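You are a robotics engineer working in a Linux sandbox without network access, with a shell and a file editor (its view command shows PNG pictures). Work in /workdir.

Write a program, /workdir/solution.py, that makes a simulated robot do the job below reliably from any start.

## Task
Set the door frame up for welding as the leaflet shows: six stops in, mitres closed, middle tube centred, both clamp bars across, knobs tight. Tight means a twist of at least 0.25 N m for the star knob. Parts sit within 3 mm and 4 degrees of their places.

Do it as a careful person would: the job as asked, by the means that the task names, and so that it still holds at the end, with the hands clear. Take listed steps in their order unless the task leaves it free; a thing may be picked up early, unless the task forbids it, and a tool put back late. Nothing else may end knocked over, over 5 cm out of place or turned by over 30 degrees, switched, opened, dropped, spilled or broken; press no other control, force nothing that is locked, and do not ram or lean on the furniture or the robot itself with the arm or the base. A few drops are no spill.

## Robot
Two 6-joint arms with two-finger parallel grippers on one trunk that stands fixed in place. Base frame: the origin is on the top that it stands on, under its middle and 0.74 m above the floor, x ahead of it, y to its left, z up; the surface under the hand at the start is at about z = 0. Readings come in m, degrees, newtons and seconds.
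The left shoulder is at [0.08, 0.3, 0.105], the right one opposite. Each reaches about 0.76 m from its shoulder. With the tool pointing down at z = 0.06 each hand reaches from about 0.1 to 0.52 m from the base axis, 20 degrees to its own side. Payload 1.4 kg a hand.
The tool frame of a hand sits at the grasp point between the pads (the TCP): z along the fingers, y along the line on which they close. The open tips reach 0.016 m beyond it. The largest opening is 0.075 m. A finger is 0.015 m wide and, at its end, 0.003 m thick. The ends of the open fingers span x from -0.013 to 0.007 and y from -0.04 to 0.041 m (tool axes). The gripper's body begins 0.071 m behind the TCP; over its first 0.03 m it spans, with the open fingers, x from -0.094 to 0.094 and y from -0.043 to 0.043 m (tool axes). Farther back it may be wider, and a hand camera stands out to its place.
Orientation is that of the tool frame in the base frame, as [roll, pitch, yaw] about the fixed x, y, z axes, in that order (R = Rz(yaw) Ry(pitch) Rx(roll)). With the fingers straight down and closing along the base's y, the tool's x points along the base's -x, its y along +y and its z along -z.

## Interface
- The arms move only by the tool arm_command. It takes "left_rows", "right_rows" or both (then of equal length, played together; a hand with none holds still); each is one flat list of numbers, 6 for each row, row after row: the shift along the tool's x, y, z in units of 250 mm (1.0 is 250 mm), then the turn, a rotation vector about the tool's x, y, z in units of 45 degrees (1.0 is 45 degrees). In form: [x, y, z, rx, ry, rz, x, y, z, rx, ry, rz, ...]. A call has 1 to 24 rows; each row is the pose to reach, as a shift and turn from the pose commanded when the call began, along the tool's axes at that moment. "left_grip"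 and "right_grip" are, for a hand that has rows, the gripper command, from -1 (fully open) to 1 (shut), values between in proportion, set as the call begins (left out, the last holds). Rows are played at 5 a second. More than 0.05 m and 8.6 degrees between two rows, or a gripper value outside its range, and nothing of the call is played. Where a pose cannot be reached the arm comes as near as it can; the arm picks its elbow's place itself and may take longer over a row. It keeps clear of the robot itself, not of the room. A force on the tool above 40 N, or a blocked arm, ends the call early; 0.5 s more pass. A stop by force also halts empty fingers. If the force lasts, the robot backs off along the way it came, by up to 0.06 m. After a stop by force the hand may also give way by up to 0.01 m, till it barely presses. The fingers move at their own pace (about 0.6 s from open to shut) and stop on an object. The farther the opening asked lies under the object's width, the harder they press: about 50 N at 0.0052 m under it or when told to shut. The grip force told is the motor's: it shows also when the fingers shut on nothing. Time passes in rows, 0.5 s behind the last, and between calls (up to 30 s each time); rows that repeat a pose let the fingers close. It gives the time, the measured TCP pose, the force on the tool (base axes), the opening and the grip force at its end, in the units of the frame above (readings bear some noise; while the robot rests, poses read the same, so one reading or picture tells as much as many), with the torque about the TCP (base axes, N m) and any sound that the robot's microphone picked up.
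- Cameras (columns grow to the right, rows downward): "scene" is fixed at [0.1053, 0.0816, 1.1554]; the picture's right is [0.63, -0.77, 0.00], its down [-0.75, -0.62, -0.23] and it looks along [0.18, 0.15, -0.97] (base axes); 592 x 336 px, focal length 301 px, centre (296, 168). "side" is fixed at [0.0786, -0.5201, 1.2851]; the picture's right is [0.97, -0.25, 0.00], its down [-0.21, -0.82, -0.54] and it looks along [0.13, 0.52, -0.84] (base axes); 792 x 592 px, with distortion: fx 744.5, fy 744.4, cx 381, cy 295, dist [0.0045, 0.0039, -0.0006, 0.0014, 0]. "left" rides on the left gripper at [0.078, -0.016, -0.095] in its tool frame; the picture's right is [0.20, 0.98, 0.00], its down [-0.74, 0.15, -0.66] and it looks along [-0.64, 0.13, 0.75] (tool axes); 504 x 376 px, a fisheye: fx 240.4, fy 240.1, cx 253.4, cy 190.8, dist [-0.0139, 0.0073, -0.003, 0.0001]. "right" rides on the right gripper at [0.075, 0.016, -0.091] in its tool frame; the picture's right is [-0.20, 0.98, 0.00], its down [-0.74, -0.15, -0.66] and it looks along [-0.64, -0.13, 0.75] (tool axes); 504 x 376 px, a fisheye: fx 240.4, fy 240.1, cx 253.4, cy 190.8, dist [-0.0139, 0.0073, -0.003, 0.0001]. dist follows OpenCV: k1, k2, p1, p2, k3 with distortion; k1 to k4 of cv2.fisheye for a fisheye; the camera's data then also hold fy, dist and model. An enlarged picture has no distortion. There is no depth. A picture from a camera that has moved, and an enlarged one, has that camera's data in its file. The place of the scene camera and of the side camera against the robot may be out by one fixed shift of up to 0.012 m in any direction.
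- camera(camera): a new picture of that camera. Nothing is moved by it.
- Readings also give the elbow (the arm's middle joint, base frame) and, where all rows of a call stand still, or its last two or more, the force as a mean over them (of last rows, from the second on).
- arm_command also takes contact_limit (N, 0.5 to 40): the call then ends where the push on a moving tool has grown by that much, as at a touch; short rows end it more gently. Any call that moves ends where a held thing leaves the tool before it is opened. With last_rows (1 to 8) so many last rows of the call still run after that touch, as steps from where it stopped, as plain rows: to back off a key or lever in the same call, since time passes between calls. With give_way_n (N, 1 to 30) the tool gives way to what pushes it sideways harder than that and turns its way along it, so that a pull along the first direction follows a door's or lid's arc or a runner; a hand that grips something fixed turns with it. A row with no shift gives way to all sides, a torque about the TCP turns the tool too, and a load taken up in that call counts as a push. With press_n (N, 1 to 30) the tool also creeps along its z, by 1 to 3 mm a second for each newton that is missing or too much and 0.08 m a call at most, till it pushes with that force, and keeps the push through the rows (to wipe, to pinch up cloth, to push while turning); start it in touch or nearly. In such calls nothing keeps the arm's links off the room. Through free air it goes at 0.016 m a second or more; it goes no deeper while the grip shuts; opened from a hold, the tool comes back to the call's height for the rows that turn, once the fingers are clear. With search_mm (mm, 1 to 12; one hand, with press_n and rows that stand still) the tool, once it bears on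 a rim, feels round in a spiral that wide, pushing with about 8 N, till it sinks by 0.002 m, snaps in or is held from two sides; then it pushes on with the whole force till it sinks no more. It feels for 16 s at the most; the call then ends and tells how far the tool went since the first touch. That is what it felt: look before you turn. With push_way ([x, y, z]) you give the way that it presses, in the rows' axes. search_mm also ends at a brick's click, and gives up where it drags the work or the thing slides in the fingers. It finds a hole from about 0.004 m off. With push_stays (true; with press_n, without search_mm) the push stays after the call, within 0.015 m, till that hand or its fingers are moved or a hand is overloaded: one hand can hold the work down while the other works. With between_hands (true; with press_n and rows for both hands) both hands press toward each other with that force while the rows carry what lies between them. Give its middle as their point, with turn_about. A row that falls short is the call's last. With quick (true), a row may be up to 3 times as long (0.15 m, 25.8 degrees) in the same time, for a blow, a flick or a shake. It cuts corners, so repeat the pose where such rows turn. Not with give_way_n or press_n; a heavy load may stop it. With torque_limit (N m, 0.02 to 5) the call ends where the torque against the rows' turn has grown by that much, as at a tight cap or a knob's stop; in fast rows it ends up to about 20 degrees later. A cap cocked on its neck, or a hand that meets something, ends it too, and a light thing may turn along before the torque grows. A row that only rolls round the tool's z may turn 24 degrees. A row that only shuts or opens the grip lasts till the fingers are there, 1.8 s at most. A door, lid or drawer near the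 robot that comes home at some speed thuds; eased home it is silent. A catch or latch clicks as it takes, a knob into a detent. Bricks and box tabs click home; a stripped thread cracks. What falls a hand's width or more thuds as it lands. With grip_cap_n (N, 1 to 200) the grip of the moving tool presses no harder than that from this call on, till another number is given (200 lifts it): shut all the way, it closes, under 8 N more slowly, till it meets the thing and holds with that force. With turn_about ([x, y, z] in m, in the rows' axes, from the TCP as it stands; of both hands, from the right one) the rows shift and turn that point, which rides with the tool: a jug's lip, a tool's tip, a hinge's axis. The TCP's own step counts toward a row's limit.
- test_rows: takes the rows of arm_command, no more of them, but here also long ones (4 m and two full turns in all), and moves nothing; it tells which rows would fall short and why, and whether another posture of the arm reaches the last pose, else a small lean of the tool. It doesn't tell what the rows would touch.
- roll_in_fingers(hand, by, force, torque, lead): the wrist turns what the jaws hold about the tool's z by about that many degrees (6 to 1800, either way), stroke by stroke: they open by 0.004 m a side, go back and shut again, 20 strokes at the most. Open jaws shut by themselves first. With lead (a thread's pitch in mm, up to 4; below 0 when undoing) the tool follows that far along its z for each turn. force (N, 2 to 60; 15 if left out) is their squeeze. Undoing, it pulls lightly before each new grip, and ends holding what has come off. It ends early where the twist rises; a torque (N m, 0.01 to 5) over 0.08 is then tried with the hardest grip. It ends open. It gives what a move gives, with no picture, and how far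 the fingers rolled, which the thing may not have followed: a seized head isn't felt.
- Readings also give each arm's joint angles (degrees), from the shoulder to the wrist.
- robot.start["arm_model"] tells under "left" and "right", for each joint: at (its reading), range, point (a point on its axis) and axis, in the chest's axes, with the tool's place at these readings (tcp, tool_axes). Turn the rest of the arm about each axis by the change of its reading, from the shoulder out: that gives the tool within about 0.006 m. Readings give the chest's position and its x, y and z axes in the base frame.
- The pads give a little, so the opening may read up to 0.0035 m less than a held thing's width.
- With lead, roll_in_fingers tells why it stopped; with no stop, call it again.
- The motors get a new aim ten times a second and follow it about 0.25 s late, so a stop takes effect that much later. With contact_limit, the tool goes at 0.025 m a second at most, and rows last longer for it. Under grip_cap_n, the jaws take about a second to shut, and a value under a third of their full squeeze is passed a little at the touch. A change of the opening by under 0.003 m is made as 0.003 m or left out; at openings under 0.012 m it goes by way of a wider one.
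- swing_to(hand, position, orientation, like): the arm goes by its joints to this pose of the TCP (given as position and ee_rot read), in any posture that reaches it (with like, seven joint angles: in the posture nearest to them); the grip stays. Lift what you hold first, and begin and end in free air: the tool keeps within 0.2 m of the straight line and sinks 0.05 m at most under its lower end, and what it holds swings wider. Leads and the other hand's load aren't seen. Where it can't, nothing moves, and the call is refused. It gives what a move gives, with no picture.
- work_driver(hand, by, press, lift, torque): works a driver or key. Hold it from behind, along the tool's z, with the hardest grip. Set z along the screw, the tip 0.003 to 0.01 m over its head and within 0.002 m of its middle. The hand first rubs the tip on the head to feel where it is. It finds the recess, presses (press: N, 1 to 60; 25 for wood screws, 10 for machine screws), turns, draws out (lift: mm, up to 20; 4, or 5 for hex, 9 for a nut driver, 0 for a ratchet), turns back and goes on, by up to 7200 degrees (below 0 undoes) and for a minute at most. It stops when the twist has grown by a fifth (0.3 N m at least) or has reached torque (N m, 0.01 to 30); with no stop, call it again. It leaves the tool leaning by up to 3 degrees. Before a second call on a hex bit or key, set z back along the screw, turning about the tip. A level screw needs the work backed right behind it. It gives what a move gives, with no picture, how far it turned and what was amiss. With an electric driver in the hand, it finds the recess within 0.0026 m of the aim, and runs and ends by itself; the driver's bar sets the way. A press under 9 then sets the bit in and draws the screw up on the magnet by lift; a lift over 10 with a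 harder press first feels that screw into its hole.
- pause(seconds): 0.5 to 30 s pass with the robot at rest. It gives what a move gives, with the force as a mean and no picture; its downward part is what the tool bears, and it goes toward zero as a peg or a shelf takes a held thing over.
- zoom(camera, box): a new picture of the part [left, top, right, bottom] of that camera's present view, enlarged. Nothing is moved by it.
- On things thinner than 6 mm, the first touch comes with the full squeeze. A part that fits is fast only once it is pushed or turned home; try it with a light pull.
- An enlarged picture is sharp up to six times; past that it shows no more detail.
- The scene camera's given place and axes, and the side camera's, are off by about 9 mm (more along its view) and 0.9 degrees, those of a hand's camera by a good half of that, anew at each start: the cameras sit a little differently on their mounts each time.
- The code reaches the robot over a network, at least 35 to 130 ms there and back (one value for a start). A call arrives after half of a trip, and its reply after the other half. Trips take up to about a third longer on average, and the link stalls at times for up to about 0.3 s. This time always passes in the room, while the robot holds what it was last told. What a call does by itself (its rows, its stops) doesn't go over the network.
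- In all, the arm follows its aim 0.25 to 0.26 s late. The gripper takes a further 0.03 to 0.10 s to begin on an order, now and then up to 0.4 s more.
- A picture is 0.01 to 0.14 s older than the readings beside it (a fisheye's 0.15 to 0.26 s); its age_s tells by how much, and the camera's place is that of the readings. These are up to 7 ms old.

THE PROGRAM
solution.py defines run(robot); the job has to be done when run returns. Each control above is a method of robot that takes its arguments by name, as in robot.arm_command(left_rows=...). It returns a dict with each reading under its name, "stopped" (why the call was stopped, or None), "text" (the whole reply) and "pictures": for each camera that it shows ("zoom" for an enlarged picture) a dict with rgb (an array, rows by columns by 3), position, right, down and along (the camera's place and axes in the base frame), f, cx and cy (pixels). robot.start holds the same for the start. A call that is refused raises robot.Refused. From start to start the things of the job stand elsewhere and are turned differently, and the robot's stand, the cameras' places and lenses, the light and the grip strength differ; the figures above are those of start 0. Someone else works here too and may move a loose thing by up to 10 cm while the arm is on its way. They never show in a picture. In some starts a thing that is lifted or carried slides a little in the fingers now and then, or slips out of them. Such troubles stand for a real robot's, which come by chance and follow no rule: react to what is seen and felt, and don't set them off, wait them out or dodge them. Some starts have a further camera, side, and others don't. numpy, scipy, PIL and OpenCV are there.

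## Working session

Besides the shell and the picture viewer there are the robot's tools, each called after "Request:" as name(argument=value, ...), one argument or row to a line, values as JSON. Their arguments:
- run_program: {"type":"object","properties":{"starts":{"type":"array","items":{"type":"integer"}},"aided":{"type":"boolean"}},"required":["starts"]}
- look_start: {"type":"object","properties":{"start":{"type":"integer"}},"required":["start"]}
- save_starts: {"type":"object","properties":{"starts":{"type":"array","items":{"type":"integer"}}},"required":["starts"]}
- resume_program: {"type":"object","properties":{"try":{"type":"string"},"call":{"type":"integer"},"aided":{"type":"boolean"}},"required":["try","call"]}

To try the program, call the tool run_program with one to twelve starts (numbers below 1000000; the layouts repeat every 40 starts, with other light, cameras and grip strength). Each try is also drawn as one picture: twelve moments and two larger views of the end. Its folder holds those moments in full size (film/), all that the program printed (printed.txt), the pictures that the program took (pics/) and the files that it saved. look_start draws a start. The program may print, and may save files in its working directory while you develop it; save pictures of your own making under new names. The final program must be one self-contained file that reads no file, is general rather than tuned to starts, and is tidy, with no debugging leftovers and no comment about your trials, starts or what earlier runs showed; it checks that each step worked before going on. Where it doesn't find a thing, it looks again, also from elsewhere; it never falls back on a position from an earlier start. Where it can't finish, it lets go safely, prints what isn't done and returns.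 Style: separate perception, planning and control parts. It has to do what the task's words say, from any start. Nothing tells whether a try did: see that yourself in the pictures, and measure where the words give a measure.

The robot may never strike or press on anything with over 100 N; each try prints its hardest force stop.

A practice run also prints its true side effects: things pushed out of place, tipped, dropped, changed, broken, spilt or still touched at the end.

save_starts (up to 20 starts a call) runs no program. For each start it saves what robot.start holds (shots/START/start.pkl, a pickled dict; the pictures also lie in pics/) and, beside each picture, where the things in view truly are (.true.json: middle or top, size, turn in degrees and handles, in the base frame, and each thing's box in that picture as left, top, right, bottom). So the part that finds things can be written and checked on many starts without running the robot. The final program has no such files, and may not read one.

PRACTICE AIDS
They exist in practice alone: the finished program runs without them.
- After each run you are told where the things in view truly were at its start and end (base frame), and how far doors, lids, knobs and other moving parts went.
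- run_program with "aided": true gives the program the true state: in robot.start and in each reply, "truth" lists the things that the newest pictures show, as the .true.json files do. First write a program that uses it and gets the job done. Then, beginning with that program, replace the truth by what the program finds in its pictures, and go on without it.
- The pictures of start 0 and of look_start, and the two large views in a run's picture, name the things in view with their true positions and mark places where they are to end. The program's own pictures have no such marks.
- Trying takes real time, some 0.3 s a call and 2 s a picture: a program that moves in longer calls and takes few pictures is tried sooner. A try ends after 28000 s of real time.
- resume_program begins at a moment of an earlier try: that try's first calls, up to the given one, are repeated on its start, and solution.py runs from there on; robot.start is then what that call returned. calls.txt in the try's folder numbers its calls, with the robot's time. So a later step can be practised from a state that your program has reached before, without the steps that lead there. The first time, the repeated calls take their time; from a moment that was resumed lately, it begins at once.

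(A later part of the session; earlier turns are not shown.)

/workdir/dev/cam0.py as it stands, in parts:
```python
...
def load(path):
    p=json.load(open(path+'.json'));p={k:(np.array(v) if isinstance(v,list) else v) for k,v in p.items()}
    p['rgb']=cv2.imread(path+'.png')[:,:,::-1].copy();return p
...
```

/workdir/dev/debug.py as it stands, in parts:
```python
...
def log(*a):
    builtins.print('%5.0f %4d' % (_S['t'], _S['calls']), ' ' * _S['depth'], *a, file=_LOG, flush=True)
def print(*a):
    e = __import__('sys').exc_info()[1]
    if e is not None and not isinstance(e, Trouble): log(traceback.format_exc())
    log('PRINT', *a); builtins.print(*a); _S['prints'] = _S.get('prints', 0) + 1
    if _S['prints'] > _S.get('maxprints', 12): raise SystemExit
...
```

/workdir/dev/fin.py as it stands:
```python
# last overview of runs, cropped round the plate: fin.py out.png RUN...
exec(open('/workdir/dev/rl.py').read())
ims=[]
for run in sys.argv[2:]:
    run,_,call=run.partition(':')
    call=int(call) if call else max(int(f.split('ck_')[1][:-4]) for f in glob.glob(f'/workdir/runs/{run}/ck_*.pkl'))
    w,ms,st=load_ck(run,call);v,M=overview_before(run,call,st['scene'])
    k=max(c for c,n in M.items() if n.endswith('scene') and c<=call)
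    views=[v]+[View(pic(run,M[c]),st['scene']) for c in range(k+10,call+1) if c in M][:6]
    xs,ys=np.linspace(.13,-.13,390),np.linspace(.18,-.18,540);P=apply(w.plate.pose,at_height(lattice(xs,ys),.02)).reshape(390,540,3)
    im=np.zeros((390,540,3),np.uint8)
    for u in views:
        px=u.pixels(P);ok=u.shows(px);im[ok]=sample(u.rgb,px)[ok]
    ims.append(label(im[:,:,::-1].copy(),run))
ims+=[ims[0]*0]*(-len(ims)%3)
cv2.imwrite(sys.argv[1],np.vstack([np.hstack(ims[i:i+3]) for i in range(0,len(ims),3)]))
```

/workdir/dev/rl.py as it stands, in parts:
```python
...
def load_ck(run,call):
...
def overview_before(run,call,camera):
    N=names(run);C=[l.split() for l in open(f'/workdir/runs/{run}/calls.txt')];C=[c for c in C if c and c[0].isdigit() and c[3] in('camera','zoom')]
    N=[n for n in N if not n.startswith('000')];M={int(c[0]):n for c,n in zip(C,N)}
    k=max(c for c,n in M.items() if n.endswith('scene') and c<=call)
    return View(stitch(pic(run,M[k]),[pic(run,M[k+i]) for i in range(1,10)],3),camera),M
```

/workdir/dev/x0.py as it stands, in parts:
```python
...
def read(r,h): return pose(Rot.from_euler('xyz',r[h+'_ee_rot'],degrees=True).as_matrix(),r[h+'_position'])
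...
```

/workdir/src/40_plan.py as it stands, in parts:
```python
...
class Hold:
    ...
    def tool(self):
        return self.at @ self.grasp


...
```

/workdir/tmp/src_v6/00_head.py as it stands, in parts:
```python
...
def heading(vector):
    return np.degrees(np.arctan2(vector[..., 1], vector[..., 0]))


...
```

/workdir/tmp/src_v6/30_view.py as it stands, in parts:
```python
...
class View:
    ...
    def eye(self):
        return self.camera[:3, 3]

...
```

```bash
cd /workdir; cat dev/rl.py; sed -n 1,200p dev/debug.py
```

```text
exec(open('/workdir/dev/tplan.py').read().split('if __name__')[0])
import json,time,os
def pic(run,f):
    d=json.load(open(f'/workdir/runs/{run}/pics/{f}.json'));d['rgb']=cv2.imread(f'/workdir/runs/{run}/pics/{f}.png')[:,:,::-1].copy();return d
def names(run): return sorted((os.path.basename(f)[:-5] for f in glob.glob(f'/workdir/runs/{run}/pics/*.json') if 'true' not in f),key=lambda n:int(n.split('_')[0]))
def first_overview(run):
    N=names(run);i=[k for k,n in enumerate(N) if n.endswith('scene') and not n.startswith('000')][0]
    return View(stitch(pic(run,N[i]),[pic(run,n) for n in N[i+1:i+10]],3))
_KINDS={k.name:k for k,_ in STEPS}
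def load_ck(run,call):
    st=pickle.load(open(f'/workdir/runs/{run}/ck_{call}.pkl','rb'));w=World(st['furn']['plate']);w.table=st['table']
    for n,shape in (('rack',RACK),('leaflet',LEAFLET),('wall',WALL)):
        if st['furn'][n] is not None: setattr(w,n,Body(shape,st['furn'][n]))
    for name,d in st['parts']: w.parts.append(Part(_KINDS[name],d['pose'])); vars(w.parts[-1]).update(d)
    vars(w).update(st['more']); w.settings.update({(_KINDS[k], n): v for (k, n), v in st['settings'].items()})
    ms={}
    for h,(a,m,load) in st['arms'].items(): ms[h]=ArmModel(h,None,functools.partial(oracle,ms,h)); vars(ms[h]).update(m)
    return w,ms,st
def overview_before(run,call,camera):
    N=names(run);C=[l.split() for l in open(f'/workdir/runs/{run}/calls.txt')];C=[c for c in C if c and c[0].isdigit() and c[3] in('camera','zoom')]
    N=[n for n in N if not n.startswith('000')];M={int(c[0]):n for c,n in zip(C,N)}
    k=max(c for c,n in M.items() if n.endswith('scene') and c<=call)
    return View(stitch(pic(run,M[k]),[pic(run,M[k+i]) for i in range(1,10)],3),camera),M
# ---- development hooks
import pickle, time, traceback, builtins
np.set_printoptions(linewidth=200, suppress=True, precision=2)
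_LOG = open('log.txt', 'w'); _S = dict(n=0, depth=0, t=0., calls=0, job=None, ims=[], sheet=0)
def log(*a):
    builtins.print('%5.0f %4d' % (_S['t'], _S['calls']), ' ' * _S['depth'], *a, file=_LOG, flush=True)
def print(*a):
    e = __import__('sys').exc_info()[1]
    if e is not None and not isinstance(e, Trouble): log(traceback.format_exc())
    log('PRINT', *a); builtins.print(*a); _S['prints'] = _S.get('prints', 0) + 1
    if _S['prints'] > _S.get('maxprints', 12): raise SystemExit
def _st(T):
    s = as_step(T); return np.r_[s[:3] * 1e3, np.degrees(s[3:])].round(1)
def _wrap(cls, name, before=None, after=None):
    f = getattr(cls, name)
    def g(self, *a, **k):
        if before: log(name, before(self, *a, **k))
        _S['depth'] += 1
        try: r = f(self, *a, **k)
        finally: _S['depth'] -= 1
        if after: log(name, '->', after(self, r, *a, **k))
        return r
    setattr(cls, name, g)
def _overlay(view, body, others, size=300):
    P = view.pixels(visible_marks(body, view, others)[0]); k = size / view.size.max()
    im = np.zeros((size, size, 3), np.uint8); r = cv2.resize(view.rgb[:, :, ::-1], None, fx=k, fy=k, interpolation=cv2.INTER_AREA); im[:r.shape[0], :r.shape[1]] = r[:size, :size]
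    for p in (P + .5) * k - .5: cv2.circle(im, tuple((p * 16).round().astype(int).tolist()), 8, (0, 0, 255), -1, cv2.LINE_AA, 4)
    return im
def _flush():
    ims = _S['ims']
    if not ims: return
    ims += [ims[0] * 0] * (-len(ims) % 5)
    cv2.imwrite('sheet%02d.jpg' % _S['sheet'], np.vstack([np.hstack(ims[i:i + 5]) for i in range(0, len(ims), 5)])); _S['sheet'] += 1; _S['ims'] = []
_fit = fit_body
def fit_body(body, views, spread, others=(), *a, **k):
    p, s = _fit(body, views, spread, others, *a, **k); _S['share'] = s
    if views[0].size.max() < 600 and _S.get('ready') and not _S.get('quiet'):
        name = getattr(getattr(body, 'kind', None), 'name', 'plate'); _S['n'] += 1
        log('fit#%d' % _S['n'], name, 'share %.2f' % s, 'moved', np.r_[(p[:3, 3] - body.position) * 1e3, _st(p @ inverse(body.pose))[3:]].round(1))
        im = _overlay(views[0], Body(body.shape, p), others); cv2.putText(im, '%d %.2f' % (_S['n'], s), (3, 14), 0, .5, (255, 0, 0), 2); _S['ims'].append(im)
        if len(_S['ims']) == 20: _flush()
    return p, s
def _take_after(self, reply, f=Arm._take):
    f(self, reply); _S['t'] = reply.get('time', 0); self.reply = reply
    for k in reply:
        if 'out of reach' in k: log('SHORT', k, reply[k])
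    if reply.get('stopped'): log('STOPPED', reply['stopped'])
    for line in reply.get('text', '').split('\n'):
        if 'sound' in line or 'heard' in line: log('SOUND', line[:200])
Arm._take = _take_after
def _err(arm, T): return 'err', np.r_[(arm.tool - T)[:3, 3] * 1e3, _st(arm.tool @ inverse(T))[3:]].round(1), 'F', arm.reply[arm.hand + '_force']
def _fmt(t): return ' '.join(map(str, t))
_wrap(Arm, 'move_to', after=lambda s, r, T, *a, **k: _fmt(_err(s, T)))
_wrap(Arm, 'settle', after=lambda s, r, T, *a, **k: _fmt((r, *_err(s, T))))
_wrap(Arm, 'set_opening', after=lambda s, r, o, *a, **k: '%.1f w %.1f' % (o * 1e3, s.width * 1e3))
def _h(s, h): return '%s %s %s at %s lean %d gap %d q %s' % (h.hand, h.site.kind.name, h.site.seat, (h.at[:3, 3] * 1e3).round(), angle_between(h.tool[:3, 2], -Z), round((h.opening - h.width) * 1e3), s.models[h.hand].solve(h.tool).round())
_wrap(Job, 'move', before=lambda s, a, b: _h(s, a) + ' ==> ' + _h(s, b))
_wrap(Job, 'sink', before=lambda *a: '', after=lambda s, r, *a: r)
def _parts(s, *a): return ' '.join('%s%s%s' % (p.kind.name.replace(' ', '')[:5], (p.position * 1e3).round().astype(int).tolist(), '+' if p.seat else '') for p in s.world.parts) + ' n=%d' % len(s.world.parts)
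def _seated(s):
    out = []
    for p in s.world.parts:
        if p.seat and p.kind is not STOP:
            seat = s.world.seat_pose(p.kind, p.seat); T = p.pose @ p.kind.twins; T = T[(T[:, :3, 0] @ seat[:3, 0]).argmax()]
            e = np.r_[(inverse(s.world.plate.pose) @ T)[:2, 3] * 1e3, _st(inverse(seat) @ T)[5]]
            out.append('%s(%.1f %.1f %.1f|%.1f)' % (p.kind.name[:3], *e, misfit(p.kind, p.pose, seat) * 1e3))
    return ' '.join(out)
def _loose(s): return ' '.join('%s%s' % (p.kind.name.replace(' ', '')[:5], (p.position * 1e3).round().astype(int).tolist()) for p in s.world.parts if not p.seat)
def _surveyed(s, r):
    now = _loose(s); before = _S.get('loose', ''); _S['loose'] = now
    new = ' '.join(x for x in now.replace(', ', ',').split() if x not in before.replace(', ', ',').split())
    _save(s)
    return 'n=%d new: %s seated: %s' % (len(s.world.parts), new, _seated(s))
_wrap(Job, 'survey', after=_surveyed)
_KINDS = {k.name: k for k, _ in STEPS}
def _save(job, extra=None):
    w = job.world; fix = lambda d: {k: v for k, v in d.items() if isinstance(v, (np.ndarray, float, int, str, type(None)))}
    st = dict(extra=extra, scene=job.camera.eye.camera, settings={(k.name, n): v for (k, n), v in w.settings.items()}, more=dict(tight=w.tight, failures=w.failures, empty_places=w.empty_places), table=w.table, furn={n: getattr(w, n) and getattr(w, n).pose for n in ('plate', 'rack', 'leaflet', 'wall')},
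              parts=[(p.kind.name, fix(vars(p))) for p in w.parts], pics={n: dict(v.picture, rgb=v.rgb.shape) for n, v in [('scene', job.camera.eye)] + [(h, a.eye) for h, a in job.arms.items()]},
              arms={h: (fix(vars(a)), fix(vars(a.model)), a.load and w.parts.index(a.load)) for h, a in job.arms.items()})
    pickle.dump(st, open('ck_%d.pkl' % _S['calls'], 'wb'))
def _restore(robot, blob, calls):
    import base64; st = pickle.loads(base64.b64decode(blob)); _S.update(calls=calls, ready=1)
    start = dict(robot.start); start['pictures'] = {n: dict(p, rgb=np.zeros(p['rgb'], np.uint8)) for n, p in st['pics'].items()}
    for h in HANDS:
        for k, v in (('_position', [.4, 0, .1]), ('_ee_rot', [180, 0, 180]), ('_width', 0), ('_ft_torque', [0, 0, 0]), ('_joint angles', [0] * 7)): start.setdefault(h + k, v)
    robot.start = start; job = Job(robot); job.ready = True; job.camera = FixedCamera(robot, 'scene'); job.camera.eye.camera = st['scene']; w = job.world = World(st['furn']['plate']); w.table = st['table']
    vars(w).update(st['more']); w.settings.update({(_KINDS[k], n): v for (k, n), v in st['settings'].items()})
    for n, shape in (('rack', RACK), ('leaflet', LEAFLET), ('wall', WALL)):
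        if st['furn'][n] is not None: setattr(w, n, Body(shape, st['furn'][n]))
    for name, d in st['parts']: w.parts.append(Part(_KINDS[name], d['pose'])); vars(w.parts[-1]).update(d)
    for h, (a, m, load) in st['arms'].items():
        arm = job.arms[h]; vars(arm).update(a); vars(arm.model).update(m); arm.load = None if load is None else w.parts[load]
    return job, st['extra']
_so = Job.screw_on
def _screw(self, arm, hold):
    _save(self, dict(hand=hold.hand, at=hold.at, grasp=hold.grasp, width=hold.width, opening=hold.opening)); log('screw_on', arm.q, _st(inverse(hold.at) @ arm.load_pose)); return _so(self, arm, hold)
Job.screw_on = _screw
_DATA = []
_pl = Arm._send
def _play(self, commands, **k):
    r0, c0 = self.read, self.command
    try: _pl(self, commands, **k)
    finally: _DATA.append((self.hand, self.load and self.load.kind.name, _S.get('in'), r0, c0, self.read, self.command, self.way.copy(), np.array(commands)[-3:]))
Arm._send = _play
def _tag(name):
    f = getattr(Arm, name)
    def g(self, *a, **k):
        _S['in'] = name + ('' if k.get('free', True) else '!')
        try: return f(self, *a, **k)
        finally: _S['in'] = None
    setattr(Arm, name, g)
_tag('follow'); _tag('nudge')
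_wrap(Job, 'get_ready', after=lambda s, r: (_S.update(ready=1), _fmt((s.world.plate.position, _parts(s))))[1])
_wrap(Job, 'stroke', after=lambda s, r, arm, axis, tool: _fmt((r, 'angle %.0f twist %.2f w %.1f' % (arm.angle_about(axis, tool), arm.twist, arm.width * 1e3))))
_wrap(Job, 'rake', before=lambda s, r: _fmt((r.hand, r.part.kind.name, (r.start[:3, 3] * 1e3).round(), (r.end[:3, 3] * 1e3).round())))
_wrap(Job, 'grip_in_seat', before=lambda *a: '')
_wrap(Job, 'camera_error', after=lambda s, r: r * 1e3)
_wrap(Arm, 'anchor', after=lambda s, r: _fmt((s.hand, s.command - s.read, s.reply.get('stopped'))))
def _permits(self, path, f=Arm.permits):
    r = f(self, path); c = _S.setdefault('perm', [0, 0]); c[int(r)] += 1; return r
Arm.permits = _permits
_pn = plan_next
def plan_next(*a):
    _S['perm'] = [0, 0]; t0 = time.process_time(); r = _pn(*a)
    if sum(_S['perm']) or time.process_time() - t0 > 3: log('planned, search refused/ok', _S['perm'], 'cpu %.0f' % (time.process_time() - t0))
    return r
_wrap(Job, 'search', before=lambda s, k: k.name)
_TN = dict(zip((k for k, _ in STEPS), ('round stop', 'long frame tube', 'short frame tube', 'middle tube', 'clamp bar', 'star knob')))
def _versus(job, part, T):
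    if not _S.get('truth'): return ''
    P = job.world.plate; true_plate = np.r_[(P.position[:2] / .05).round() * .05, PLATE_TOP]; L = inverse(P.pose) @ T
    c = [(norm(t['centre'] - true_plate - L[:3, 3]), t) for t in _S['truth'] if t['name'] == _TN[part.kind]]
    if not c: return ''
    t = min(c, key=lambda e: e[0])[1]; d = t['centre'] - true_plate - L[:3, 3]
    return d * 1e3, (t['yaw'] - heading(L[:3, 0]) + 45) % 90 - 45, L
def _guided(job, r, arm, at, slack):
    v = _versus(job, arm.load, arm.load_pose)
    if not v: return ''
    Rt = (inverse(job.world.plate.pose) @ arm.tool)[:3, :3]
    return 'TRUTH %s %s true-believed %s yaw %.1f tool %s at %s lean %d' % (arm.hand, arm.load.kind.name.replace(' ', '_'), v[0].round(1), v[1], (v[0] @ Rt).round(1), (v[2][:3, 3] * 1e3).round(1), angle_between(arm.tool[:3, 2], -Z))
_wrap(Job, 'guide', after=_guided)
_co = TableMap.colour_of
def _colour_of(self, part, *a):
    c = _co(self, part, *a); _S.setdefault('seatc', []).append('%s%.0f/%.0f' % (part.kind.name[0], 100 * _S['share'], 100 * c)); return c
TableMap.colour_of = _colour_of
_up = update_parts
def update_parts(*a):
    _S.update(quiet=1, seatc=[]); _up(*a); _S['quiet'] = 0; log('seats', *_S['seatc'])
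_cal = calibrate
def calibrate(model, sightings, rest):
    e = _cal(model, sightings, rest); log('calibrate', model.hand, len(sightings), '%.2f' % e, model.zero, model.foot[:3, 3] * 1e3); return e
class _Robot:
    def __init__(self, r): self._r = r
    def __getattr__(self, n):
        v = getattr(self._r, n)
        if n in ('start', 'Refused'): return v
        def g(*a, **k):
            _S['calls'] += 1; r = v(*a, **k)
            if r.get('pictures'): _S['truth'] = r.get('truth'); _S['pic'] = r['pictures']
            return r
        return g
_run = run
def run(robot):
    t0 = time.time()
    try: globals().get('_resume', _run)(_Robot(robot))
    except SystemExit: log('exit')
    except Exception: log(traceback.format_exc()); builtins.print(traceback.format_exc()[-600:])
    log('END real %.0f cpu %.0f' % (time.time() - t0, time.process_time())); _flush(); pickle.dump(_DATA, open('moves.pkl', 'wb'))
```

```bash
cd /workdir; cat src/10_things.py; sed -n 36,135p src/40_plan.py
```

```text
# ======================================================================================
# Models of the things
# ======================================================================================

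def block(x_from, x_to, y_from, y_to, z_from, z_to):
    outline = oblong(x_from, x_to, y_from, y_to)
    return loft((outline, z_from), (outline, z_to))


def lathe(*profile, at=(0, 0), count=32):
    """A round loft from radii, each with its height."""
    return loft(*((ring(radius, count) + at, z) for radius, z in profile))


def bore(*profile, at=(0, 0)):
    return lathe(*profile, at=at, count=16)[:, ::-1]


def tube(length, mitre, rounding=2, wall=1):
    """A square tube with rounded corners along x; its long side faces +y."""
    def ends(section):
        half = length / 2 - mitre * (10 - section[:, 0]) / 20
        return np.array([np.c_[-half, section], np.c_[half, section]]) * MM

    square, arcs = oblong(-1, 1, -1, 1), np.roll(ring(rounding, 8), 4, 0)
    outside = [(10 - rounding) * corner + arcs[(2 * i + j) % 8] for i, corner in enumerate(square) for j in range(3)]
    return Shape(ends(np.array(outside)), holes=[ends((10 - wall) * square[::-1])])


def star_knob():
    star = ring(1, 48) * (17.8 + 2.2 * np.cos(np.arange(48) * np.pi / 4))[:, None]
    return Shape(lathe((9, -14.5), (9, 1.5)), loft((star, 1.5), (star, 13.2), (0.93 * star, 14.5)))


# The plate's frame lies in the middle of its top: x from row 1 to row 4, y from column F to A.
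PLATE_TOP = 0.024
HOLE_NAMES = [column + row for column in 'ABCDEF' for row in '1234']
HOLES = at_height(lattice(2.5 - np.arange(6), np.arange(4) - 1.5)[:, ::-1] * 0.05, 0)
STUDS, STUD_TOP = np.array([[0, 0.05, 0], [0, -0.05, 0]]), 0.0445
PLATE = Shape(block(-105, 105, -155, 155, -17, 0), block(-100, 100, -169, 169, -24, -17),
              holes=[bore((8.1, -17), (8.1, -1), (9.1, 0), at=hole[:2] / MM) for hole in HOLES])
STUD = Shape(lathe((3.8, 0), (3.8, 43.5), (3, STUD_TOP / MM), count=16))
RACK_TOP = 0.023
RACK_HOLES = at_height(lattice([-0.024, 0.024], [-0.045, 0, 0.045]), 0)
RACK = Shape(block(-42, 42, -64, 64, -19, 0), block(-42, 42, -76, 76, -23, -19),
             holes=[bore((8.5, -15), (8.5, 0), at=hole[:2] / MM) for hole in RACK_HOLES])
# The leaflet's frame lies in the middle of its board's lower edge, x pointing under the board.
LEAFLET = Shape(loft((oblong(0, 140, -210, 210), 0), (oblong(132, 140, -210, 210), 265)),
                loft((oblong(100, 193, -150, 150), 0), (oblong(100, 140, -150, 150), 230)))
WALL = Shape(block(0, 20, -1000, 1000, 0, 125))

STOP_SHAPE = Shape(lathe((6.5, -20.5), (8, -19), (8, -5.5)), lathe((12, -5.5), (12, 18), (9.5, 20.5)))
BAR_SHAPE = Shape(block(-60, 60, -12, 12, -6, 6), holes=[bore((5.75, -6), (4.75, -5), (4.75, 5), (5.75, 6))])
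TOOL_DOWN = turn(Y, 180)


def spins(count):
    return turn(Z, np.arange(count) * 360 / count)


def resting(shape, tilt):
    """The pose of a shape that rests on the level 0 with a given tilt."""
    return raised(tilt, -Body(shape, tilt).bottom)


class Kind:
    """What is known of one kind of loose part, given in millimetres. Its frame lies in its middle, z up as it is used.

    patch   length and width of its coloured patch seen from above
    rests   the ways it can lie, each with the turns to try when it is looked for; the usual way first
    twins   how many turns about its z leave its look the same
    sides   the turns about its z at which the jaws can take it, each with its width there
    leans   the angles by which the tool may lean about the line on which the jaws close
    alongs  where along its x it may be gripped
    height  where on its z it is gripped
    backs   how far the pads may stay short of that point
    stages  its way into its seat: shifts along its y, each with a height
    slack   how closely it has to keep to that way below the first stage
    leeway  how far its ends may lie from their places
    press   how far past it, along its y, a finger aims in order to push it against its stops once it is let go
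    stroke  by how many degrees the tool has to be able to turn it in its seat
    """
    PAD = 8 * MM                            # from the TCP on to the middle of the pads' ends
    EYE = np.array([0.078, 0, -0.095])      # about where a hand's camera sits; its view ends just beyond it in x

    def __init__(self, name, shape, colour, *, patch, rests, twins, sides, leans, backs, stages, slack, leeway,
                 alongs=(0,), height=0, press=0, stroke=0):
        self.name, self.shape, self.colour, self.patch = name, shape, colour, np.array(patch) * MM
        self.rests = [(resting(shape, tilt), np.array(turns)) for tilt, turns in rests]
        self.long = patch[0] > patch[1]
        self.rolls = self.long and len(rests) > 1       # it can lie on a wrong one of its long faces
        self.twins, self.press, self.stroke = spins(twins), press * MM, stroke
        self.stages, self.slack, self.leeway = np.insert(stages, 0, 0, 1) * MM, slack * MM, leeway * MM
        self.grasps, self.widths, self.costs = self._grasps(sides, leans, alongs, height, backs)

    def _grasps(self, sides, leans, alongs, height, backs):
        """Poses of the tool in its frame, with the jaws' width and the cost of each."""
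        ways = [(0, yaw, width, back) for yaw, width in sides for back in backs]
        if self.rolls:
            thickness = np.ptp(self.shape.corners[:, 2]) / MM
            ways += [(roll, yaw, thickness, 8) for yaw, _ in sides for roll in (-90, 90)]
        way, lean, along = lattice(range(len(ways)), leans, alongs).T
        roll, yaw, width, back = np.array(ways, float)[way.astype(int)].T
        grasps = (pose((np.outer(along, X) + height * Z) * MM) @ turn(X, roll) @ turn(Z, yaw) @ TOOL_DOWN
                  @ turn(Y, lean) @ pose(-np.outer(self.PAD + back * MM, Z)))
        seen = apply(inverse(grasps), self.shape.corners) - self.EYE
        out_of_view = np.clip(heading(seen[..., ::-2]).max(1) - 5, 0, 15)
        costs = (along / 35) ** 2 + (out_of_view / 12) ** 2 + 0.1 * (back - min(backs) + abs(width - sides[0][1]))
        return grasps, width * MM, costs


KNOB_STROKE, KNOB_PROBE = 120, 6    # degrees of one stroke, and of the further turn that feels whether it is tight
KNOB_OPENING = 0.054                # the jaws turn back round the star at this opening
UPRIGHT, ALL_ROUND = np.eye(4), range(0, 360, 30)
BOTH_WAYS, LEANS = ((0, 20), (180, 20)), (-30, -20, -10, 0, 10, 20, 30, 38, 45)
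MITRED_RESTS = ((UPRIGHT, (0, 180)), (turn(X, -90), (0,)), (turn(X, 90), (0,)))
STOP = Kind(
    'stop', STOP_SHAPE, 'brass', patch=(24, 24), twins=24,
    rests=((UPRIGHT, (0,)), (turn(Y, 90), ALL_ROUND), (turn(Y, 180), (0,))),
    sides=((0, 24),), leans=range(-180, 180, 5), height=6.5, backs=(0, 3),
    stages=((0, 17), (0, -4)), slack=4, leeway=2)
LONG_TUBE = Kind(
    'long tube', tube(224, 20), 'steel', patch=(204, 20), twins=1, rests=MITRED_RESTS,
    sides=BOTH_WAYS, leans=LEANS, alongs=(-50, -38, -25, 0, 25, 38, 50), backs=(1, 5),
    stages=((-2, 29), (-1.5, 9), (-0.5, 1.5)), slack=0.5, leeway=1.2, press=11)
SHORT_TUBE = Kind(
    'short tube', tube(124, 20), 'steel', patch=(104, 20), twins=1, rests=MITRED_RESTS,
    sides=BOTH_WAYS, leans=LEANS, alongs=range(-36, 37, 12), backs=(1, 5),
    stages=((0.9, 29), (1.2, 22), (1.2, 15), (1.2, 8), (0, 1.5)), slack=0.6, leeway=1.5)
MIDDLE_TUBE = Kind(
    'middle tube', tube(84, 0), 'steel', patch=(84, 20), twins=2, rests=((UPRIGHT, (0,)),),
    sides=((0, 20),), leans=LEANS, alongs=range(-30, 31, 10), backs=(1, 5),
    stages=((0, 23), (0, 15), (0, 1.5)), slack=0.9, leeway=1.7)
BAR = Kind(
    'clamp bar', BAR_SHAPE, 'red', patch=(120, 24), twins=2, rests=((UPRIGHT, (0,)), (turn(X, 90), (0,))),
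    sides=((0, 24),), leans=LEANS, alongs=range(-45, 46, 15), backs=(4.5, 7.5),
    stages=((0, 27), (0, 15), (0, 1)), slack=3, leeway=2.2)
KNOB = Kind(
    'star knob', star_knob(), 'dark', patch=(34, 34), twins=6,
    rests=((UPRIGHT, (0, 20, 40)), *((turn(Y, tilt) @ turn(Z, 30), ALL_ROUND) for tilt in (61, 90)),
           (turn(Y, 180), (0, 20, 40))),
    sides=((0, 36), (30, 40)), leans=range(-180, 180, 10), height=8, backs=(0, 3),
    stages=((0, 15), (0, 4)), slack=4, leeway=3, stroke=KNOB_STROKE + KNOB_PROBE)


def seat(x, y, z, yaw=0):
    return pose(np.array([x, y, z]) * MM) @ turn(Z, yaw)


# The leaflet's steps in their order: each kind with its seats in the plate's frame.
STEPS = (
    (STOP, {name: pose(HOLES[HOLE_NAMES.index(name)] + 5.5 * MM * Z) for name in ('B1', 'E1', 'F2', 'A3', 'B4', 'E4')}),
    (LONG_TUBE, {'row 4': seat(52.9, 0, 10, -90), 'row 1': seat(-52.9, 0, 10, 90)}),
    (SHORT_TUBE, {'column A': seat(0, 101.7, 10), 'column F': seat(0, -101.7, 10, 180)}),
    (MIDDLE_TUBE, {'the middle': seat(0, 0, 10)}),
    (BAR, {'the left stud': seat(0, 50, 26), 'the right stud': seat(0, -50, 26)}),
    (KNOB, {'the left stud': seat(0, 50, 46.5), 'the right stud': seat(0, -50, 46.5)}),
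)
KINDS = [kind for kind, _ in STEPS]


        """Whether the robot lets the arm come down to the first of some postures and go through them all."""
        if self.room_from_robot(q, points).min() > 0.99 * ROBOT_BERTH:
            return True
        tucked = np.r_[min(q[0, 0], 30), TUCKED[1:]]
        high = self.model.solve(raised(self.model.tool(q[0]), HOVER))
        return self.model.permits([tucked, high if joint_room(high) > 0 else q[0], *q, q[-1] + WIGGLE, q[-1] - WIGGLE])


def hand_margin(points):
    """The room that points of the hand need: little at the fingertips, more farther up."""
    return np.interp(points[:, 2], [-0.07, 0.005], [4 * MM, 1.2 * MM])


def straight(model, start, end, step):
    """Joint angles that take the tool from one pose to another in steps of a given length."""
    move = as_step(inverse(start) @ end)
    count = int(max(norm(move[:3]), 0.1 * norm(move[3:])) / step) + 1
    path = model.solve(np.array([start @ small_move(move * (i + 1) / count) for i in range(count)]))
    if not np.isfinite(path).all():
        raise Trouble('a place is out of reach')
    return path


# ---- ways through the air

def path_room(around, path, points):
    """The room that the arm and points riding with its tool have along a path: from all things, and from the robot."""
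    samples = [path[:1]]
    for start, end in zip(path, path[1:]):
        count = int(abs((end - start) * [1, 1, 1, 0.6, 0.6, 0.4]).max() / 2) + 1
        samples.append(np.linspace(start, end, count + 1)[1:])
    q = np.concatenate(samples)
    room = np.minimum(around.room_for(apply(around.model.tool(q), points)).min(1), around.room_for_links(q))
    return room, around.room_from_robot(q, points)


def ways_between(model, start, goal):
    """Paths between two postures: first low ones, then with the arm raised and drawn in, then roundabout ones."""
    def way_out(q, lift, tuck):
        lifted = model.solve(raised(model.tool(q), lift))
        lifted = lifted if joint_room(lifted) > 0 else q
        return [q, lifted, lifted + tuck * (TUCKED - lifted) * [0, 1, 1, 1, 1, 0]]

    for lift, tuck in ((0, 0), (0.025, 0), (0.05, 0), (0, 0.3), (0.05, 0.3), (0, 0.6), (0.05, 0.6), (0, 1), (0.08, 1)):
        yield np.array(way_out(start, lift, tuck) + way_out(goal, lift, tuck)[::-1])
    rng = np.random.default_rng(0)
    for _ in range(150):
        first, last = way_out(start, 0.03, 0)[:2], way_out(goal, 0.03, 0)[1::-1]
        via = first[1] + rng.uniform(size=6) * (last[0] - first[1]) + rng.normal(size=6) * [15, 12, 15, 12, 15, 20]
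        if joint_room(via) > 2:
            yield np.array([*first, via, *last])


def plan_path(around, start, goal, points):
    """The first way between two postures that keeps well clear, or else the roomiest."""
    best, found = 2 * MM, None
    for path in ways_between(around.model, start, goal):
        room, berth = path_room(around, path, points)
        room = np.minimum(room, berth / 2)
        clear = room.min() >= min(0.018, room[0] - MM, room[-1] - MM) and (room[4:-4] > 0.01).all()
        if (clear or room[2:].min() > best) and (berth.min() > 0.99 * ROBOT_BERTH or around.model.permits(path[1:])):
            best, found = room[2:].min(), path[1:]
            if clear:
                break
    if found is None:
        raise NoWay('no free way for the arm')
    return found


def calibration_postures(around, plate, room, seed, count=10):
    """Postures with some room, as unlike each other as can be, from which the hand's camera sees the plate."""
    model = around.model
    q = np.random.default_rng(seed).uniform([-40, 0, 40, 35, 62, -100], [70, 55, 110, 84, 118, 100], (6000, 6))
    tools = model.tool(q)
    cameras = tools @ model.mount @ turn(X, 15)
    aims = plate.position - cameras[:, :3, 3]
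    good = ((abs(tools[:, 2, 3] - 0.16) < 0.04) & (abs(tools[:, 0, 3] - 0.33) < 0.13)
            & (angle_between(tools[:, :3, 2], -Z) < 35) & (angle_between(aims, cameras[:, :3, 2]) < 24))
    good[good] = around.room_for(apply(tools[good], hand_shape(model.hand, 75).corners), room).min(1) >= room
    q = q[good & (norm(aims) <= max(0.27, np.sort(norm(aims[good]))[:26].max()))]
    chosen = [0]
    for _ in range(count - 1):
        chosen.append(norm((q[:, None] - q[chosen]) / [1, 1, 1, 1, 0.7, 2]).min(1).argmax())
    return sorted(q[chosen], key=lambda posture: posture[5])


# ---- grasps, and ways of a part to its seat

def failure_cost(failures, hand, tools):
    """What tool poses cost for being like those that came to nothing."""
    def likeness(failed):
        steps = as_step((inverse(failed) @ tools).reshape(-1, 4, 4)).reshape(*tools.shape[:-2], 6)
        return np.maximum(1 - norm(steps / np.repeat([0.04, 0.7], 3)), 0)

    return 2 * sum(likeness(failed) for name, failed in failures if name == hand)


class Hold:
    """How one hand holds a part that lies at a pose: the tool in the part's frame, and how far to open."""
```

```bash
cd /workdir; cat > tmp/d86.py <<'E'
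exec(open('/workdir/dev/rl.py').read())
run='043_start86'
w,ms,st=load_ck(run,965)
D=pickle.load(open(f'/workdir/runs/{run}/moves.pkl','rb'))
C=[l.split() for l in open(f'/workdir/runs/{run}/calls.txt')]
# find the record of the release: last with load 'clamp bar' of first bar
idx=[i for i,d in enumerate(D) if d[1]=='clamp bar']
first=[i for i in idx if i+1 not in idx][0]
np.set_printoptions(linewidth=200,suppress=True,precision=1)
for d in D[first-2:first+5]:
    m=ms[d[0]];m.fix=np.eye(4)
    T0,T1=m.tool(d[3]),m.tool(d[5])
    print(d[0],d[1],d[2],d[3],'->',d[5],T1[:3,3]*1e3,heading(T1[:3,0]))
    for c in d[8]: T=m.tool(c);print('      ',c,T[:3,3]*1e3,heading(T[:3,0]))
v,M=overview_before(run,965,st['scene'])
ims=[cv2.resize(cv2.imread(f'/workdir/runs/{run}/pics/{M[c]}.png'),(500,380)) for c in (921,941,946)]
cv2.imwrite('/workdir/tmp/t.png',np.hstack(ims))
E
python3 tmp/d86.py
```

```text
right clamp bar follow! [16.9 17.4 95.8 66.3 89.2 13.9] -> [17.  17.9 98.5 62.8 89.3 13.8] [ 348.9 -206.8   59.1] 179.98237809351167
       [16.8 19.  98.3 63.  88.3 13.1] [ 347.7 -205.6   54.6] -179.43643231929508
       [16.8 19.2 98.9 62.3 88.3 13. ] [ 347.6 -205.7   51.3] -179.3410643696027
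       [16.8 19.2 98.9 62.3 88.3 13. ] [ 347.6 -205.7   51.3] -179.3410643696027
right clamp bar nudge [17.  17.9 98.5 62.8 89.3 13.8] -> [16.9 17.8 98.4 63.4 89.2 13.7] [ 347.4 -207.6   60.1] 179.98068091087657
       [16.8 16.7 98.9 64.  88.3 13. ] [ 342.6 -207.2   64.5] -179.3366450314183
       [16.8 15.4 98.9 64.6 88.3 13. ] [ 340.8 -207.8   71.4] -179.33468087394388
       [16.8 16.5 98.9 64.3 88.3 13. ] [ 341.5 -207.6   65.7] -179.3371564038892
right clamp bar nudge [16.9 17.8 98.4 63.4 89.2 13.7] -> [16.8 17.6 98.5 63.4 89.2 13.6] [ 346.7 -208.2   60.8] 179.9806858678076
       [16.8 16.7 98.9 64.4 88.3 13. ] [ 341.  -207.7   64.9] -179.33874596456548
       [16.8 15.3 98.9 64.9 88.3 13. ] [ 339.8 -208.1   72.1] -179.33489157081348
       [16.8 16.5 98.9 64.6 88.3 13. ] [ 340.2 -207.9   66. ] -179.33896873482956
right None None [16.8 17.6 98.5 63.4 89.2 13.6] -> [16.9 17.7 98.5 63.7 89.2 13.6] [ 345.9 -208.4   61. ] -179.92018033018044
       [16.8 16.5 98.9 64.6 88.3 13. ] [ 340.2 -207.9   66. ] -179.33896873482956
       [16.8 16.5 98.9 64.6 88.3 13. ] [ 340.2 -207.9   66. ] -179.33896873482956
       [16.8 16.5 98.9 64.6 88.3 13. ] [ 340.2 -207.9   66. ] -179.33896873482956
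right None follow [16.9 17.7 98.5 63.7 89.2 13.6] -> [16.9 16.5 89.6 74.  89.2 13.7] [ 345.1 -208.3  106.4] -179.92157780408647
       [16.8 15.2 90.7 72.5 88.3 13. ] [ 345.6 -206.3  107.8] -179.3346100072174
       [16.8 15.  88.4 75.  88.3 13. ] [ 345.1 -206.4  119. ] -179.33460901956857
       [16.8 15.  88.4 75.  88.3 13. ] [ 345.1 -206.4  119. ] -179.33460901956857
right None follow [16.9 16.5 89.6 74.  89.2 13.7] -> [-143.3   31.4   50.8   84.9   90.3    0. ] [-255.1 -550.2  176.9] 33.40718179542277
       [-143.1   33.4   48.7   86.3   91.1   -0.7] [-257.5 -550.3  172.6] 34.3548006191383
       [-143.1   33.4   48.7   86.3   91.1   -0.7] [-257.5 -550.3  172.6] 34.3548006191383
       [-143.1   33.4   48.7   86.3   91.1   -0.7] [-257.5 -550.3  172.6] 34.3548006191383
right None None [-143.3   31.3   50.9   84.8   90.2    0.1] -> [-143.3   31.3   50.9   84.8   90.2    0.2] [-255.3 -550.1  177.2] 33.20638244768199
       [-143.3   31.4   50.8   84.9   90.3    0. ] [-255.1 -550.2  176.9] 33.40718179542277
       [-143.3   31.4   50.8   84.9   90.3    0. ] [-255.1 -550.2  176.9] 33.40718179542277
       [-143.3   31.4   50.8   84.9   90.3    0. ] [-255.1 -550.2  176.9] 33.40718179542277
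```

View /workdir/tmp/t.png

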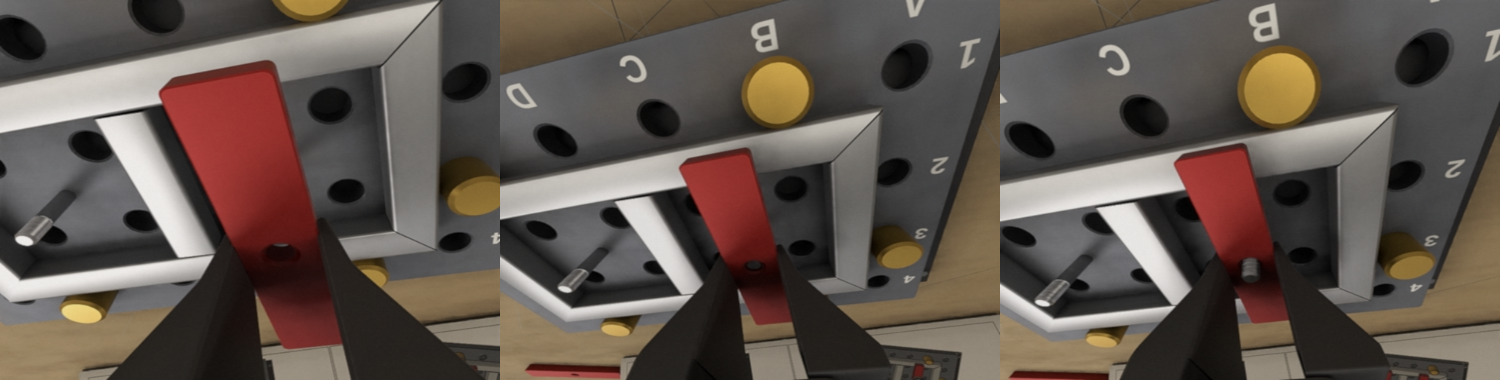

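```bash
cd /workdir; cat src/31_fit.py; cat > tmp/shares.py <<'E'
import glob,re,collections,numpy as np
S=collections.defaultdict(list)
for f in sorted(glob.glob('/workdir/runs/04[0-3]_start*/log.txt')+glob.glob('/workdir/runs/03[5-9]_start*/log.txt')):
    for l in open(f):
        if '  seats ' in l:
            call=l.split()[1]
            toks=l.split('seats')[1].split()
            for i,t in enumerate(toks):
                k=t[0];s,c=map(int,t[1:].split('/'))
                if c>50: S[k+('stop' if i<6 and k=='s' else '')].append((s,c,f.split('/')[-2],call,i))
for k,v in S.items():
    v.sort();print(k,len(v),np.percentile([x[0] for x in v],[0,0.5,1,5,50]));print('   ',[x for x in v[:14]])
E
python3 tmp/shares.py
```

```text
# ---- fitting shapes to edges

def visible_marks(body, view, others):
    """Places and directions of the body's edge marks that a view should show."""
    marks = body.shape.edges_seen_from(apply(inverse(body.pose), view.eye[None])[0])
    points, ways = apply(body.pose, marks[:, 0]), marks[:, 1] @ body.pose[:3, :3].T
    keep = view.shows(view.pixels(points), 4)
    for other in [body, *others]:
        if keep.any() and other.may_hide(view.eye, body):
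            keep[keep] = ~other.hides(view.eye, points[keep])
    return points[keep], ways[keep]


def unhidden(body, views, others):
    """The share of a body's edges in the views that other bodies leave free."""
    free, whole = (sum(len(visible_marks(body, view, some)[0]) for view in views) for some in (others, ()))
    return free / max(whole, 1)


def edges_across(view, points, ways, reach):
    """Looks for edges on lines across marks. Returns the lines' directions, and offsets and strengths along them."""
    pixels = view.pixels(points)
    along = unit(view.pixels(points + 0.1 * MM * ways) - pixels)
    across = along[:, ::-1] * [1, -1]
    offsets = np.arange(-reach - 1.0, reach + 2)
    lines = pixels[:, None] + offsets[:, None] * across[:, None]
    left, middle, right = (sample(view.tones, lines + side * along[:, None]) for side in (-1.5, 0, 1.5))
    slope = norm(np.gradient(left + middle + right, axis=1)) / 3
    before, here, after = slope[:, :-2], slope[:, 1:-1], slope[:, 2:]
    clean = np.maximum(here - norm(right - left)[:, 1:-1] / 3, 0)
    strength = clean ** 2 / (clean ** 2 + 0.025 ** 2) * (here > before) * (here >= after) * view.shows(lines[:, 1:-1])
    exact = offsets[1:-1] + np.clip(0.5 * (before - after) / np.minimum(before + after - 2 * here, -1e-9), -0.5, 0.5)
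    return across, exact, strength


def fit_body(body, views, spread, others=(), axes=np.eye(3), searches=1):
    """Moves a body until its edges lie on those in the views.

    spread holds how far it may be out (m and degrees) along and about the given axes. Without
    searches it only snaps to edges near by. Returns the pose and the share of marks that found an edge.
    """
    spread = np.r_[spread[:3], np.radians(spread[3:])]
    frame = pose(body.position, axes)
    start = inverse(frame) @ body.pose

    def placed(x):
        return frame @ small_move(x * spread) @ start

    def measure(x, wide=False):
        """Edges on lines across the marks, and how the marks shift along these lines with the unknowns."""
        moved = Body(body.shape, placed(x))
        seen = [(view, *visible_marks(moved, view, others)) for view in views]
        seen = [entry for entry in seen if len(entry[1])]
        if sum(len(points) for _, points, _ in seen) < 12:
            raise Trouble('too little shows')
        nudged = np.array([placed(x + step) for step in 0.01 * np.eye(6)]) @ inverse(moved.pose)
        shifts = np.concatenate([view.pixels(apply(nudged, points)) - view.pixels(points)
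                                 for view, points, _ in seen], 1) / 0.01
        swing = np.median(np.sqrt((shifts ** 2).sum((0, 2)) / 2))
        reach = int(np.clip(3.5 * swing, 8, 120)) if wide else 8
        across, offsets, strength = map(np.concatenate, zip(*(edges_across(*entry, reach) for entry in seen)))
        J = (shifts * across).sum(-1).T
        return J, worth_of_marks(J), offsets, strength, swing

    def refined(x):
        for blurs in ((3, 2, 1.5), (1.5, 1.2, 1, 1)):
            x, share = snap(x, blurs, *measure(x)[:4])
        return x, share

    try:
        guesses = [np.zeros(6)]
        if searches:
            guesses = best_guesses(searches, *measure(guesses[0], wide=True))
        x, share = max(map(refined, guesses), key=lambda fit: fit[1] - 0.004 * fit[0] @ fit[0])
    except Trouble:
        return body.pose, 0.0
    return placed(x), share


def worth_of_marks(J):
    """Weights that let the few marks at a long thing's ends count against the many along its sides."""
    worth = np.ones(len(J))
    for _ in range(2):
        leverage = (J @ np.linalg.inv(J.T @ (J * worth[:, None]) + 30 * np.eye(6)) * J).sum(1)
        worth = np.clip(leverage / (leverage.mean() + 1e-12), 0.25, 4)
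    return worth / worth.mean()


def best_guesses(searches, J, worth, offsets, strength, swing):
    """Random searches, narrowing in, for unlike moves that lay many marks on edges."""
    rng, reach = np.random.default_rng(0), offsets.shape[1] // 2
    few = np.searchsorted(np.cumsum(worth), (np.arange(250) + 0.5) * worth.sum() / 250)
    J, strength, found = J[few], strength[few], []
    scatters = (1.3, 0.45, 0.15, 0.05)
    nearness = []
    for scatter in scatters:
        blur = max(0.22 * scatter * swing, 1.2)
        steps = np.arange(-int(2 * blur), int(2 * blur) + 1)
        nearness.append(grey_dilation(strength, structure=-(steps[None] / (2 * blur)) ** 2))
    for _ in range(searches):
        guesses = np.zeros((1, 6))
        for count, scatter, near in zip((4000, 1500, 1000, 600), scatters, nearness):
            parents = guesses[rng.integers(len(guesses), size=count)]
            guesses = np.r_[guesses, parents + scatter * rng.normal(size=(count, 6))]
            places = np.clip((guesses @ J.T).round().astype(int) + reach, 0, 2 * reach)
            score = near[np.arange(len(J)), places].mean(1) - 0.004 * (guesses ** 2).sum(1)
            for earlier in found:
                score -= 0.3 * (abs((guesses - earlier) @ J.T).mean(1) < 2)
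            guesses = guesses[np.argsort(-score)[:count // 60]]
        found.append(guesses[0])
    return found


def snap(x, blurs, J, worth, offsets, strength):
    """Pulls the marks to edges near by, by least squares. Returns the unknowns and the share of marks on an edge."""
    step = np.zeros(6)
    for blur in np.repeat(blurs, 3):
        pull = strength * np.exp(-0.5 * ((offsets - (J @ step)[:, None]) / blur) ** 2)
        total = pull.sum(1)
        weight = worth * total / (total + 0.3) / (blur ** 2 * 4)
        aim = (pull * offsets).sum(1) / (total + 1e-9)
        step = np.linalg.solve(J.T @ (J * weight[:, None]) + np.eye(6), J.T @ (weight * aim) - x)
    return x + step, (worth * (strength * (abs(offsets - (J @ step)[:, None]) < 1.5)).max(1)).mean()


sstop 6887 [38. 45. 47. 55. 74.]
    [(38, 100, '040_start58', '410', 0), (39, 100, '040_start58', '814', 0), (40, 100, '040_start58', '1001', 0), (40, 100, '040_start58', '519', 0), (41, 100, '040_start58', '352', 0), (41, 100, '040_start58', '480', 0), (41, 100, '040_start58', '682', 0), (42, 100, '036_start3', '1564', 2), (42, 100, '036_start3', '1729', 2), (42, 100, '040_start58', '1044', 0), (42, 100, '040_start58', '447', 0), (42, 100, '040_start58', '595', 0), (42, 100, '040_start58', '739', 0), (42, 100, '040_start58', '972', 0)]
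l 1664 [17.    54.315 57.    63.    76.   ]
    [(17, 100, '036_start34', '1055', 7), (34, 100, '036_start36', '422', 7), (36, 100, '036_start34', '1162', 6), (38, 100, '036_start4', '446', 6), (40, 100, '036_start25', '811', 6), (49, 100, '036_start34', '1089', 7), (53, 100, '036_start38', '659', 6), (53, 100, '043_start86', '855', 7), (54, 100, '043_start86', '1003', 7), (55, 100, '036_start25', '1371', 7), (55, 100, '039_start49', '1045', 6), (56, 100, '039_start74', '1996', 7), (56, 100, '043_start86', '1073', 7), (56, 100, '043_start86', '909', 7)]
s 1423 [15.   51.11 53.   60.   77.  ]
    [(15, 100, '036_start38', '867', 8), (21, 100, '036_start36', '670', 8), (21, 100, '036_start36', '710', 8), (22, 100, '036_start1', '1124', 9), (22, 100, '037_start1', '1136', 9), (31, 100, '036_start25', '1026', 9), (50, 100, '036_start38', '3038', 14), (51, 100, '036_start1', '1540', 9), (52, 100, '036_start1', '1292', 9), (52, 100, '036_start1', '1365', 9), (52, 100, '036_start1', '1573', 9), (52, 100, '036_start1', '1750', 9), (52, 100, '042_start68', '1056', 13), (53, 100, '036_start1', '1159', 9)]
m 425 [64.  65.  66.  72.2 79. ]
    [(64, 100, '043_start80', '1131', 10), (64, 100, '043_start80', '1283', 10), (65, 100, '043_start80', '818', 10), (65, 100, '043_start80', '955', 10), (66, 100, '043_start80', '859', 10), (66, 100, '043_start80', '911', 10), (69, 100, '036_start25', '3121', 8), (71, 100, '039_start79', '1327', 10), (71, 100, '042_start67', '1307', 10), (71, 100, '042_start67', '1354', 10), (71, 100, '043_start86', '909', 10), (72, 100, '036_start25', '3085', 8), (72, 100, '036_start3', '1267', 10), (72, 100, '036_start3', '1321', 10)]
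c 584 [17.    18.915 60.67  75.    90.   ]
    [(17, 100, '043_start86', '1301', 11), (18, 100, '043_start86', '1003', 11), (18, 100, '043_start86', '1262', 11), (19, 100, '043_start86', '1073', 11), (20, 100, '043_start86', '1472', 11), (20, 100, '043_start86', '965', 11), (69, 100, '043_start154', '1690', 11), (70, 100, '039_start114', '1311', 11), (70, 100, '039_start114', '1488', 11), (70, 100, '039_start79', '1327', 11), (70, 100, '040_start51', '1702', 12), (71, 100, '039_start79', '1369', 12), (71, 100, '039_start79', '1609', 12), (72, 100, '039_start114', '1652', 11)]
```

```bash
cd /workdir; python3 dev/fin.py tmp/t.png 036_start34:1055 036_start36:422 036_start34:1162 036_start4:446 036_start25:811 036_start38:867 036_start36:670 036_start1:1124 036_start25:1026; for x in 036_start34:1055 036_start36:422 036_start34:1162 036_start4:446 036_start25:811 036_start38:867 036_start36:670 036_start1:1124 036_start25:1026; do r=${x%%:*}; c=${x##*:}; grep -E "^ *[0-9]+ +$c +(seats|survey)" runs/$r/log.txt | cut -c1-260; done
```

```text
 1085 1055   seats s71/100 s78/100 s70/100 s70/100 s62/100 s68/100 l2/0 l17/100
 1085 1055  survey -> n=15 new:  seated: lon(-46.0 0.7 3.2|12.1)
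  570  422   seats s81/100 s92/60 s97/0 s90/100 s97/100 s97/0 l3/5 l34/100
  570  422  survey -> n=15 new: short[123,-118,10] seated: lon(-48.5 2.4 2.2|8.4)
 1235 1162   seats s73/100 s70/100 s70/100 s70/100 s56/100 s58/100 l36/100
 1235 1162  survey -> n=15 new: longt[422,-121,10] seated: lon(52.0 -1.9 0.8|3.0)
  576  446   seats s73/100 s70/100 s75/100 s71/100 s61/100 s65/100 l38/100
  576  446  survey -> n=15 new: stark[408,25,14] seated: lon(47.9 1.6 -0.4|5.8)
  789  811   seats s79/100 s82/97 s90/23 s76/100 s74/100 s92/44 l40/100 l84/100
  789  811  survey -> n=15 new:  seated: lon(-51.9 -0.3 -0.0|1.0) lon(46.4 2.1 0.1|7.1)
 1046  867   seats s52/100 s65/100 s70/100 s81/100 s65/100 s71/100 l69/100 l67/100 s15/100 s79/100
 1046  867  survey -> n=15 new: short[338,265,34] seated: lon(-52.8 -1.2 0.1|1.2) sho(0.8 -101.3 0.2|1.0) lon(53.1 0.6 -0.2|0.8)
  865  670   seats s83/100 s87/57 s97/0 s85/100 s90/100 s94/0 l71/100 l80/100 s21/100 s7/27
  865  670  survey -> n=15 new: short[123,-117,10] short[352,-139,34] seated: lon(52.5 -0.9 -0.7|1.7) lon(-53.4 -0.4 -0.1|0.7)
 1352 1124   seats s87/100 s77/100 s50/100 s79/100 s71/100 s71/100 l84/100 l68/100 s83/100 s22/100
 1352 1124  survey -> n=15 new: stark[442,-347,14] seated: lon(-52.7 -0.0 -0.2|0.5) lon(53.5 -0.4 -0.1|0.8) sho(0.2 101.2 0.2|0.7) sho(-1.2 -102.2 -0.5|1.4)
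 1048 1026   seats s80/100 s87/98 s66/6 s78/100 s72/100 s83/38 l76/100 l76/100 s80/100 s31/100
 1048 1026  survey -> n=14 new: short[349,-261,34] seated: lon(-52.1 -0.2 0.1|0.9) sho(0.6 101.0 0.1|1.0) lon(53.5 -0.9 0.1|1.2)
```

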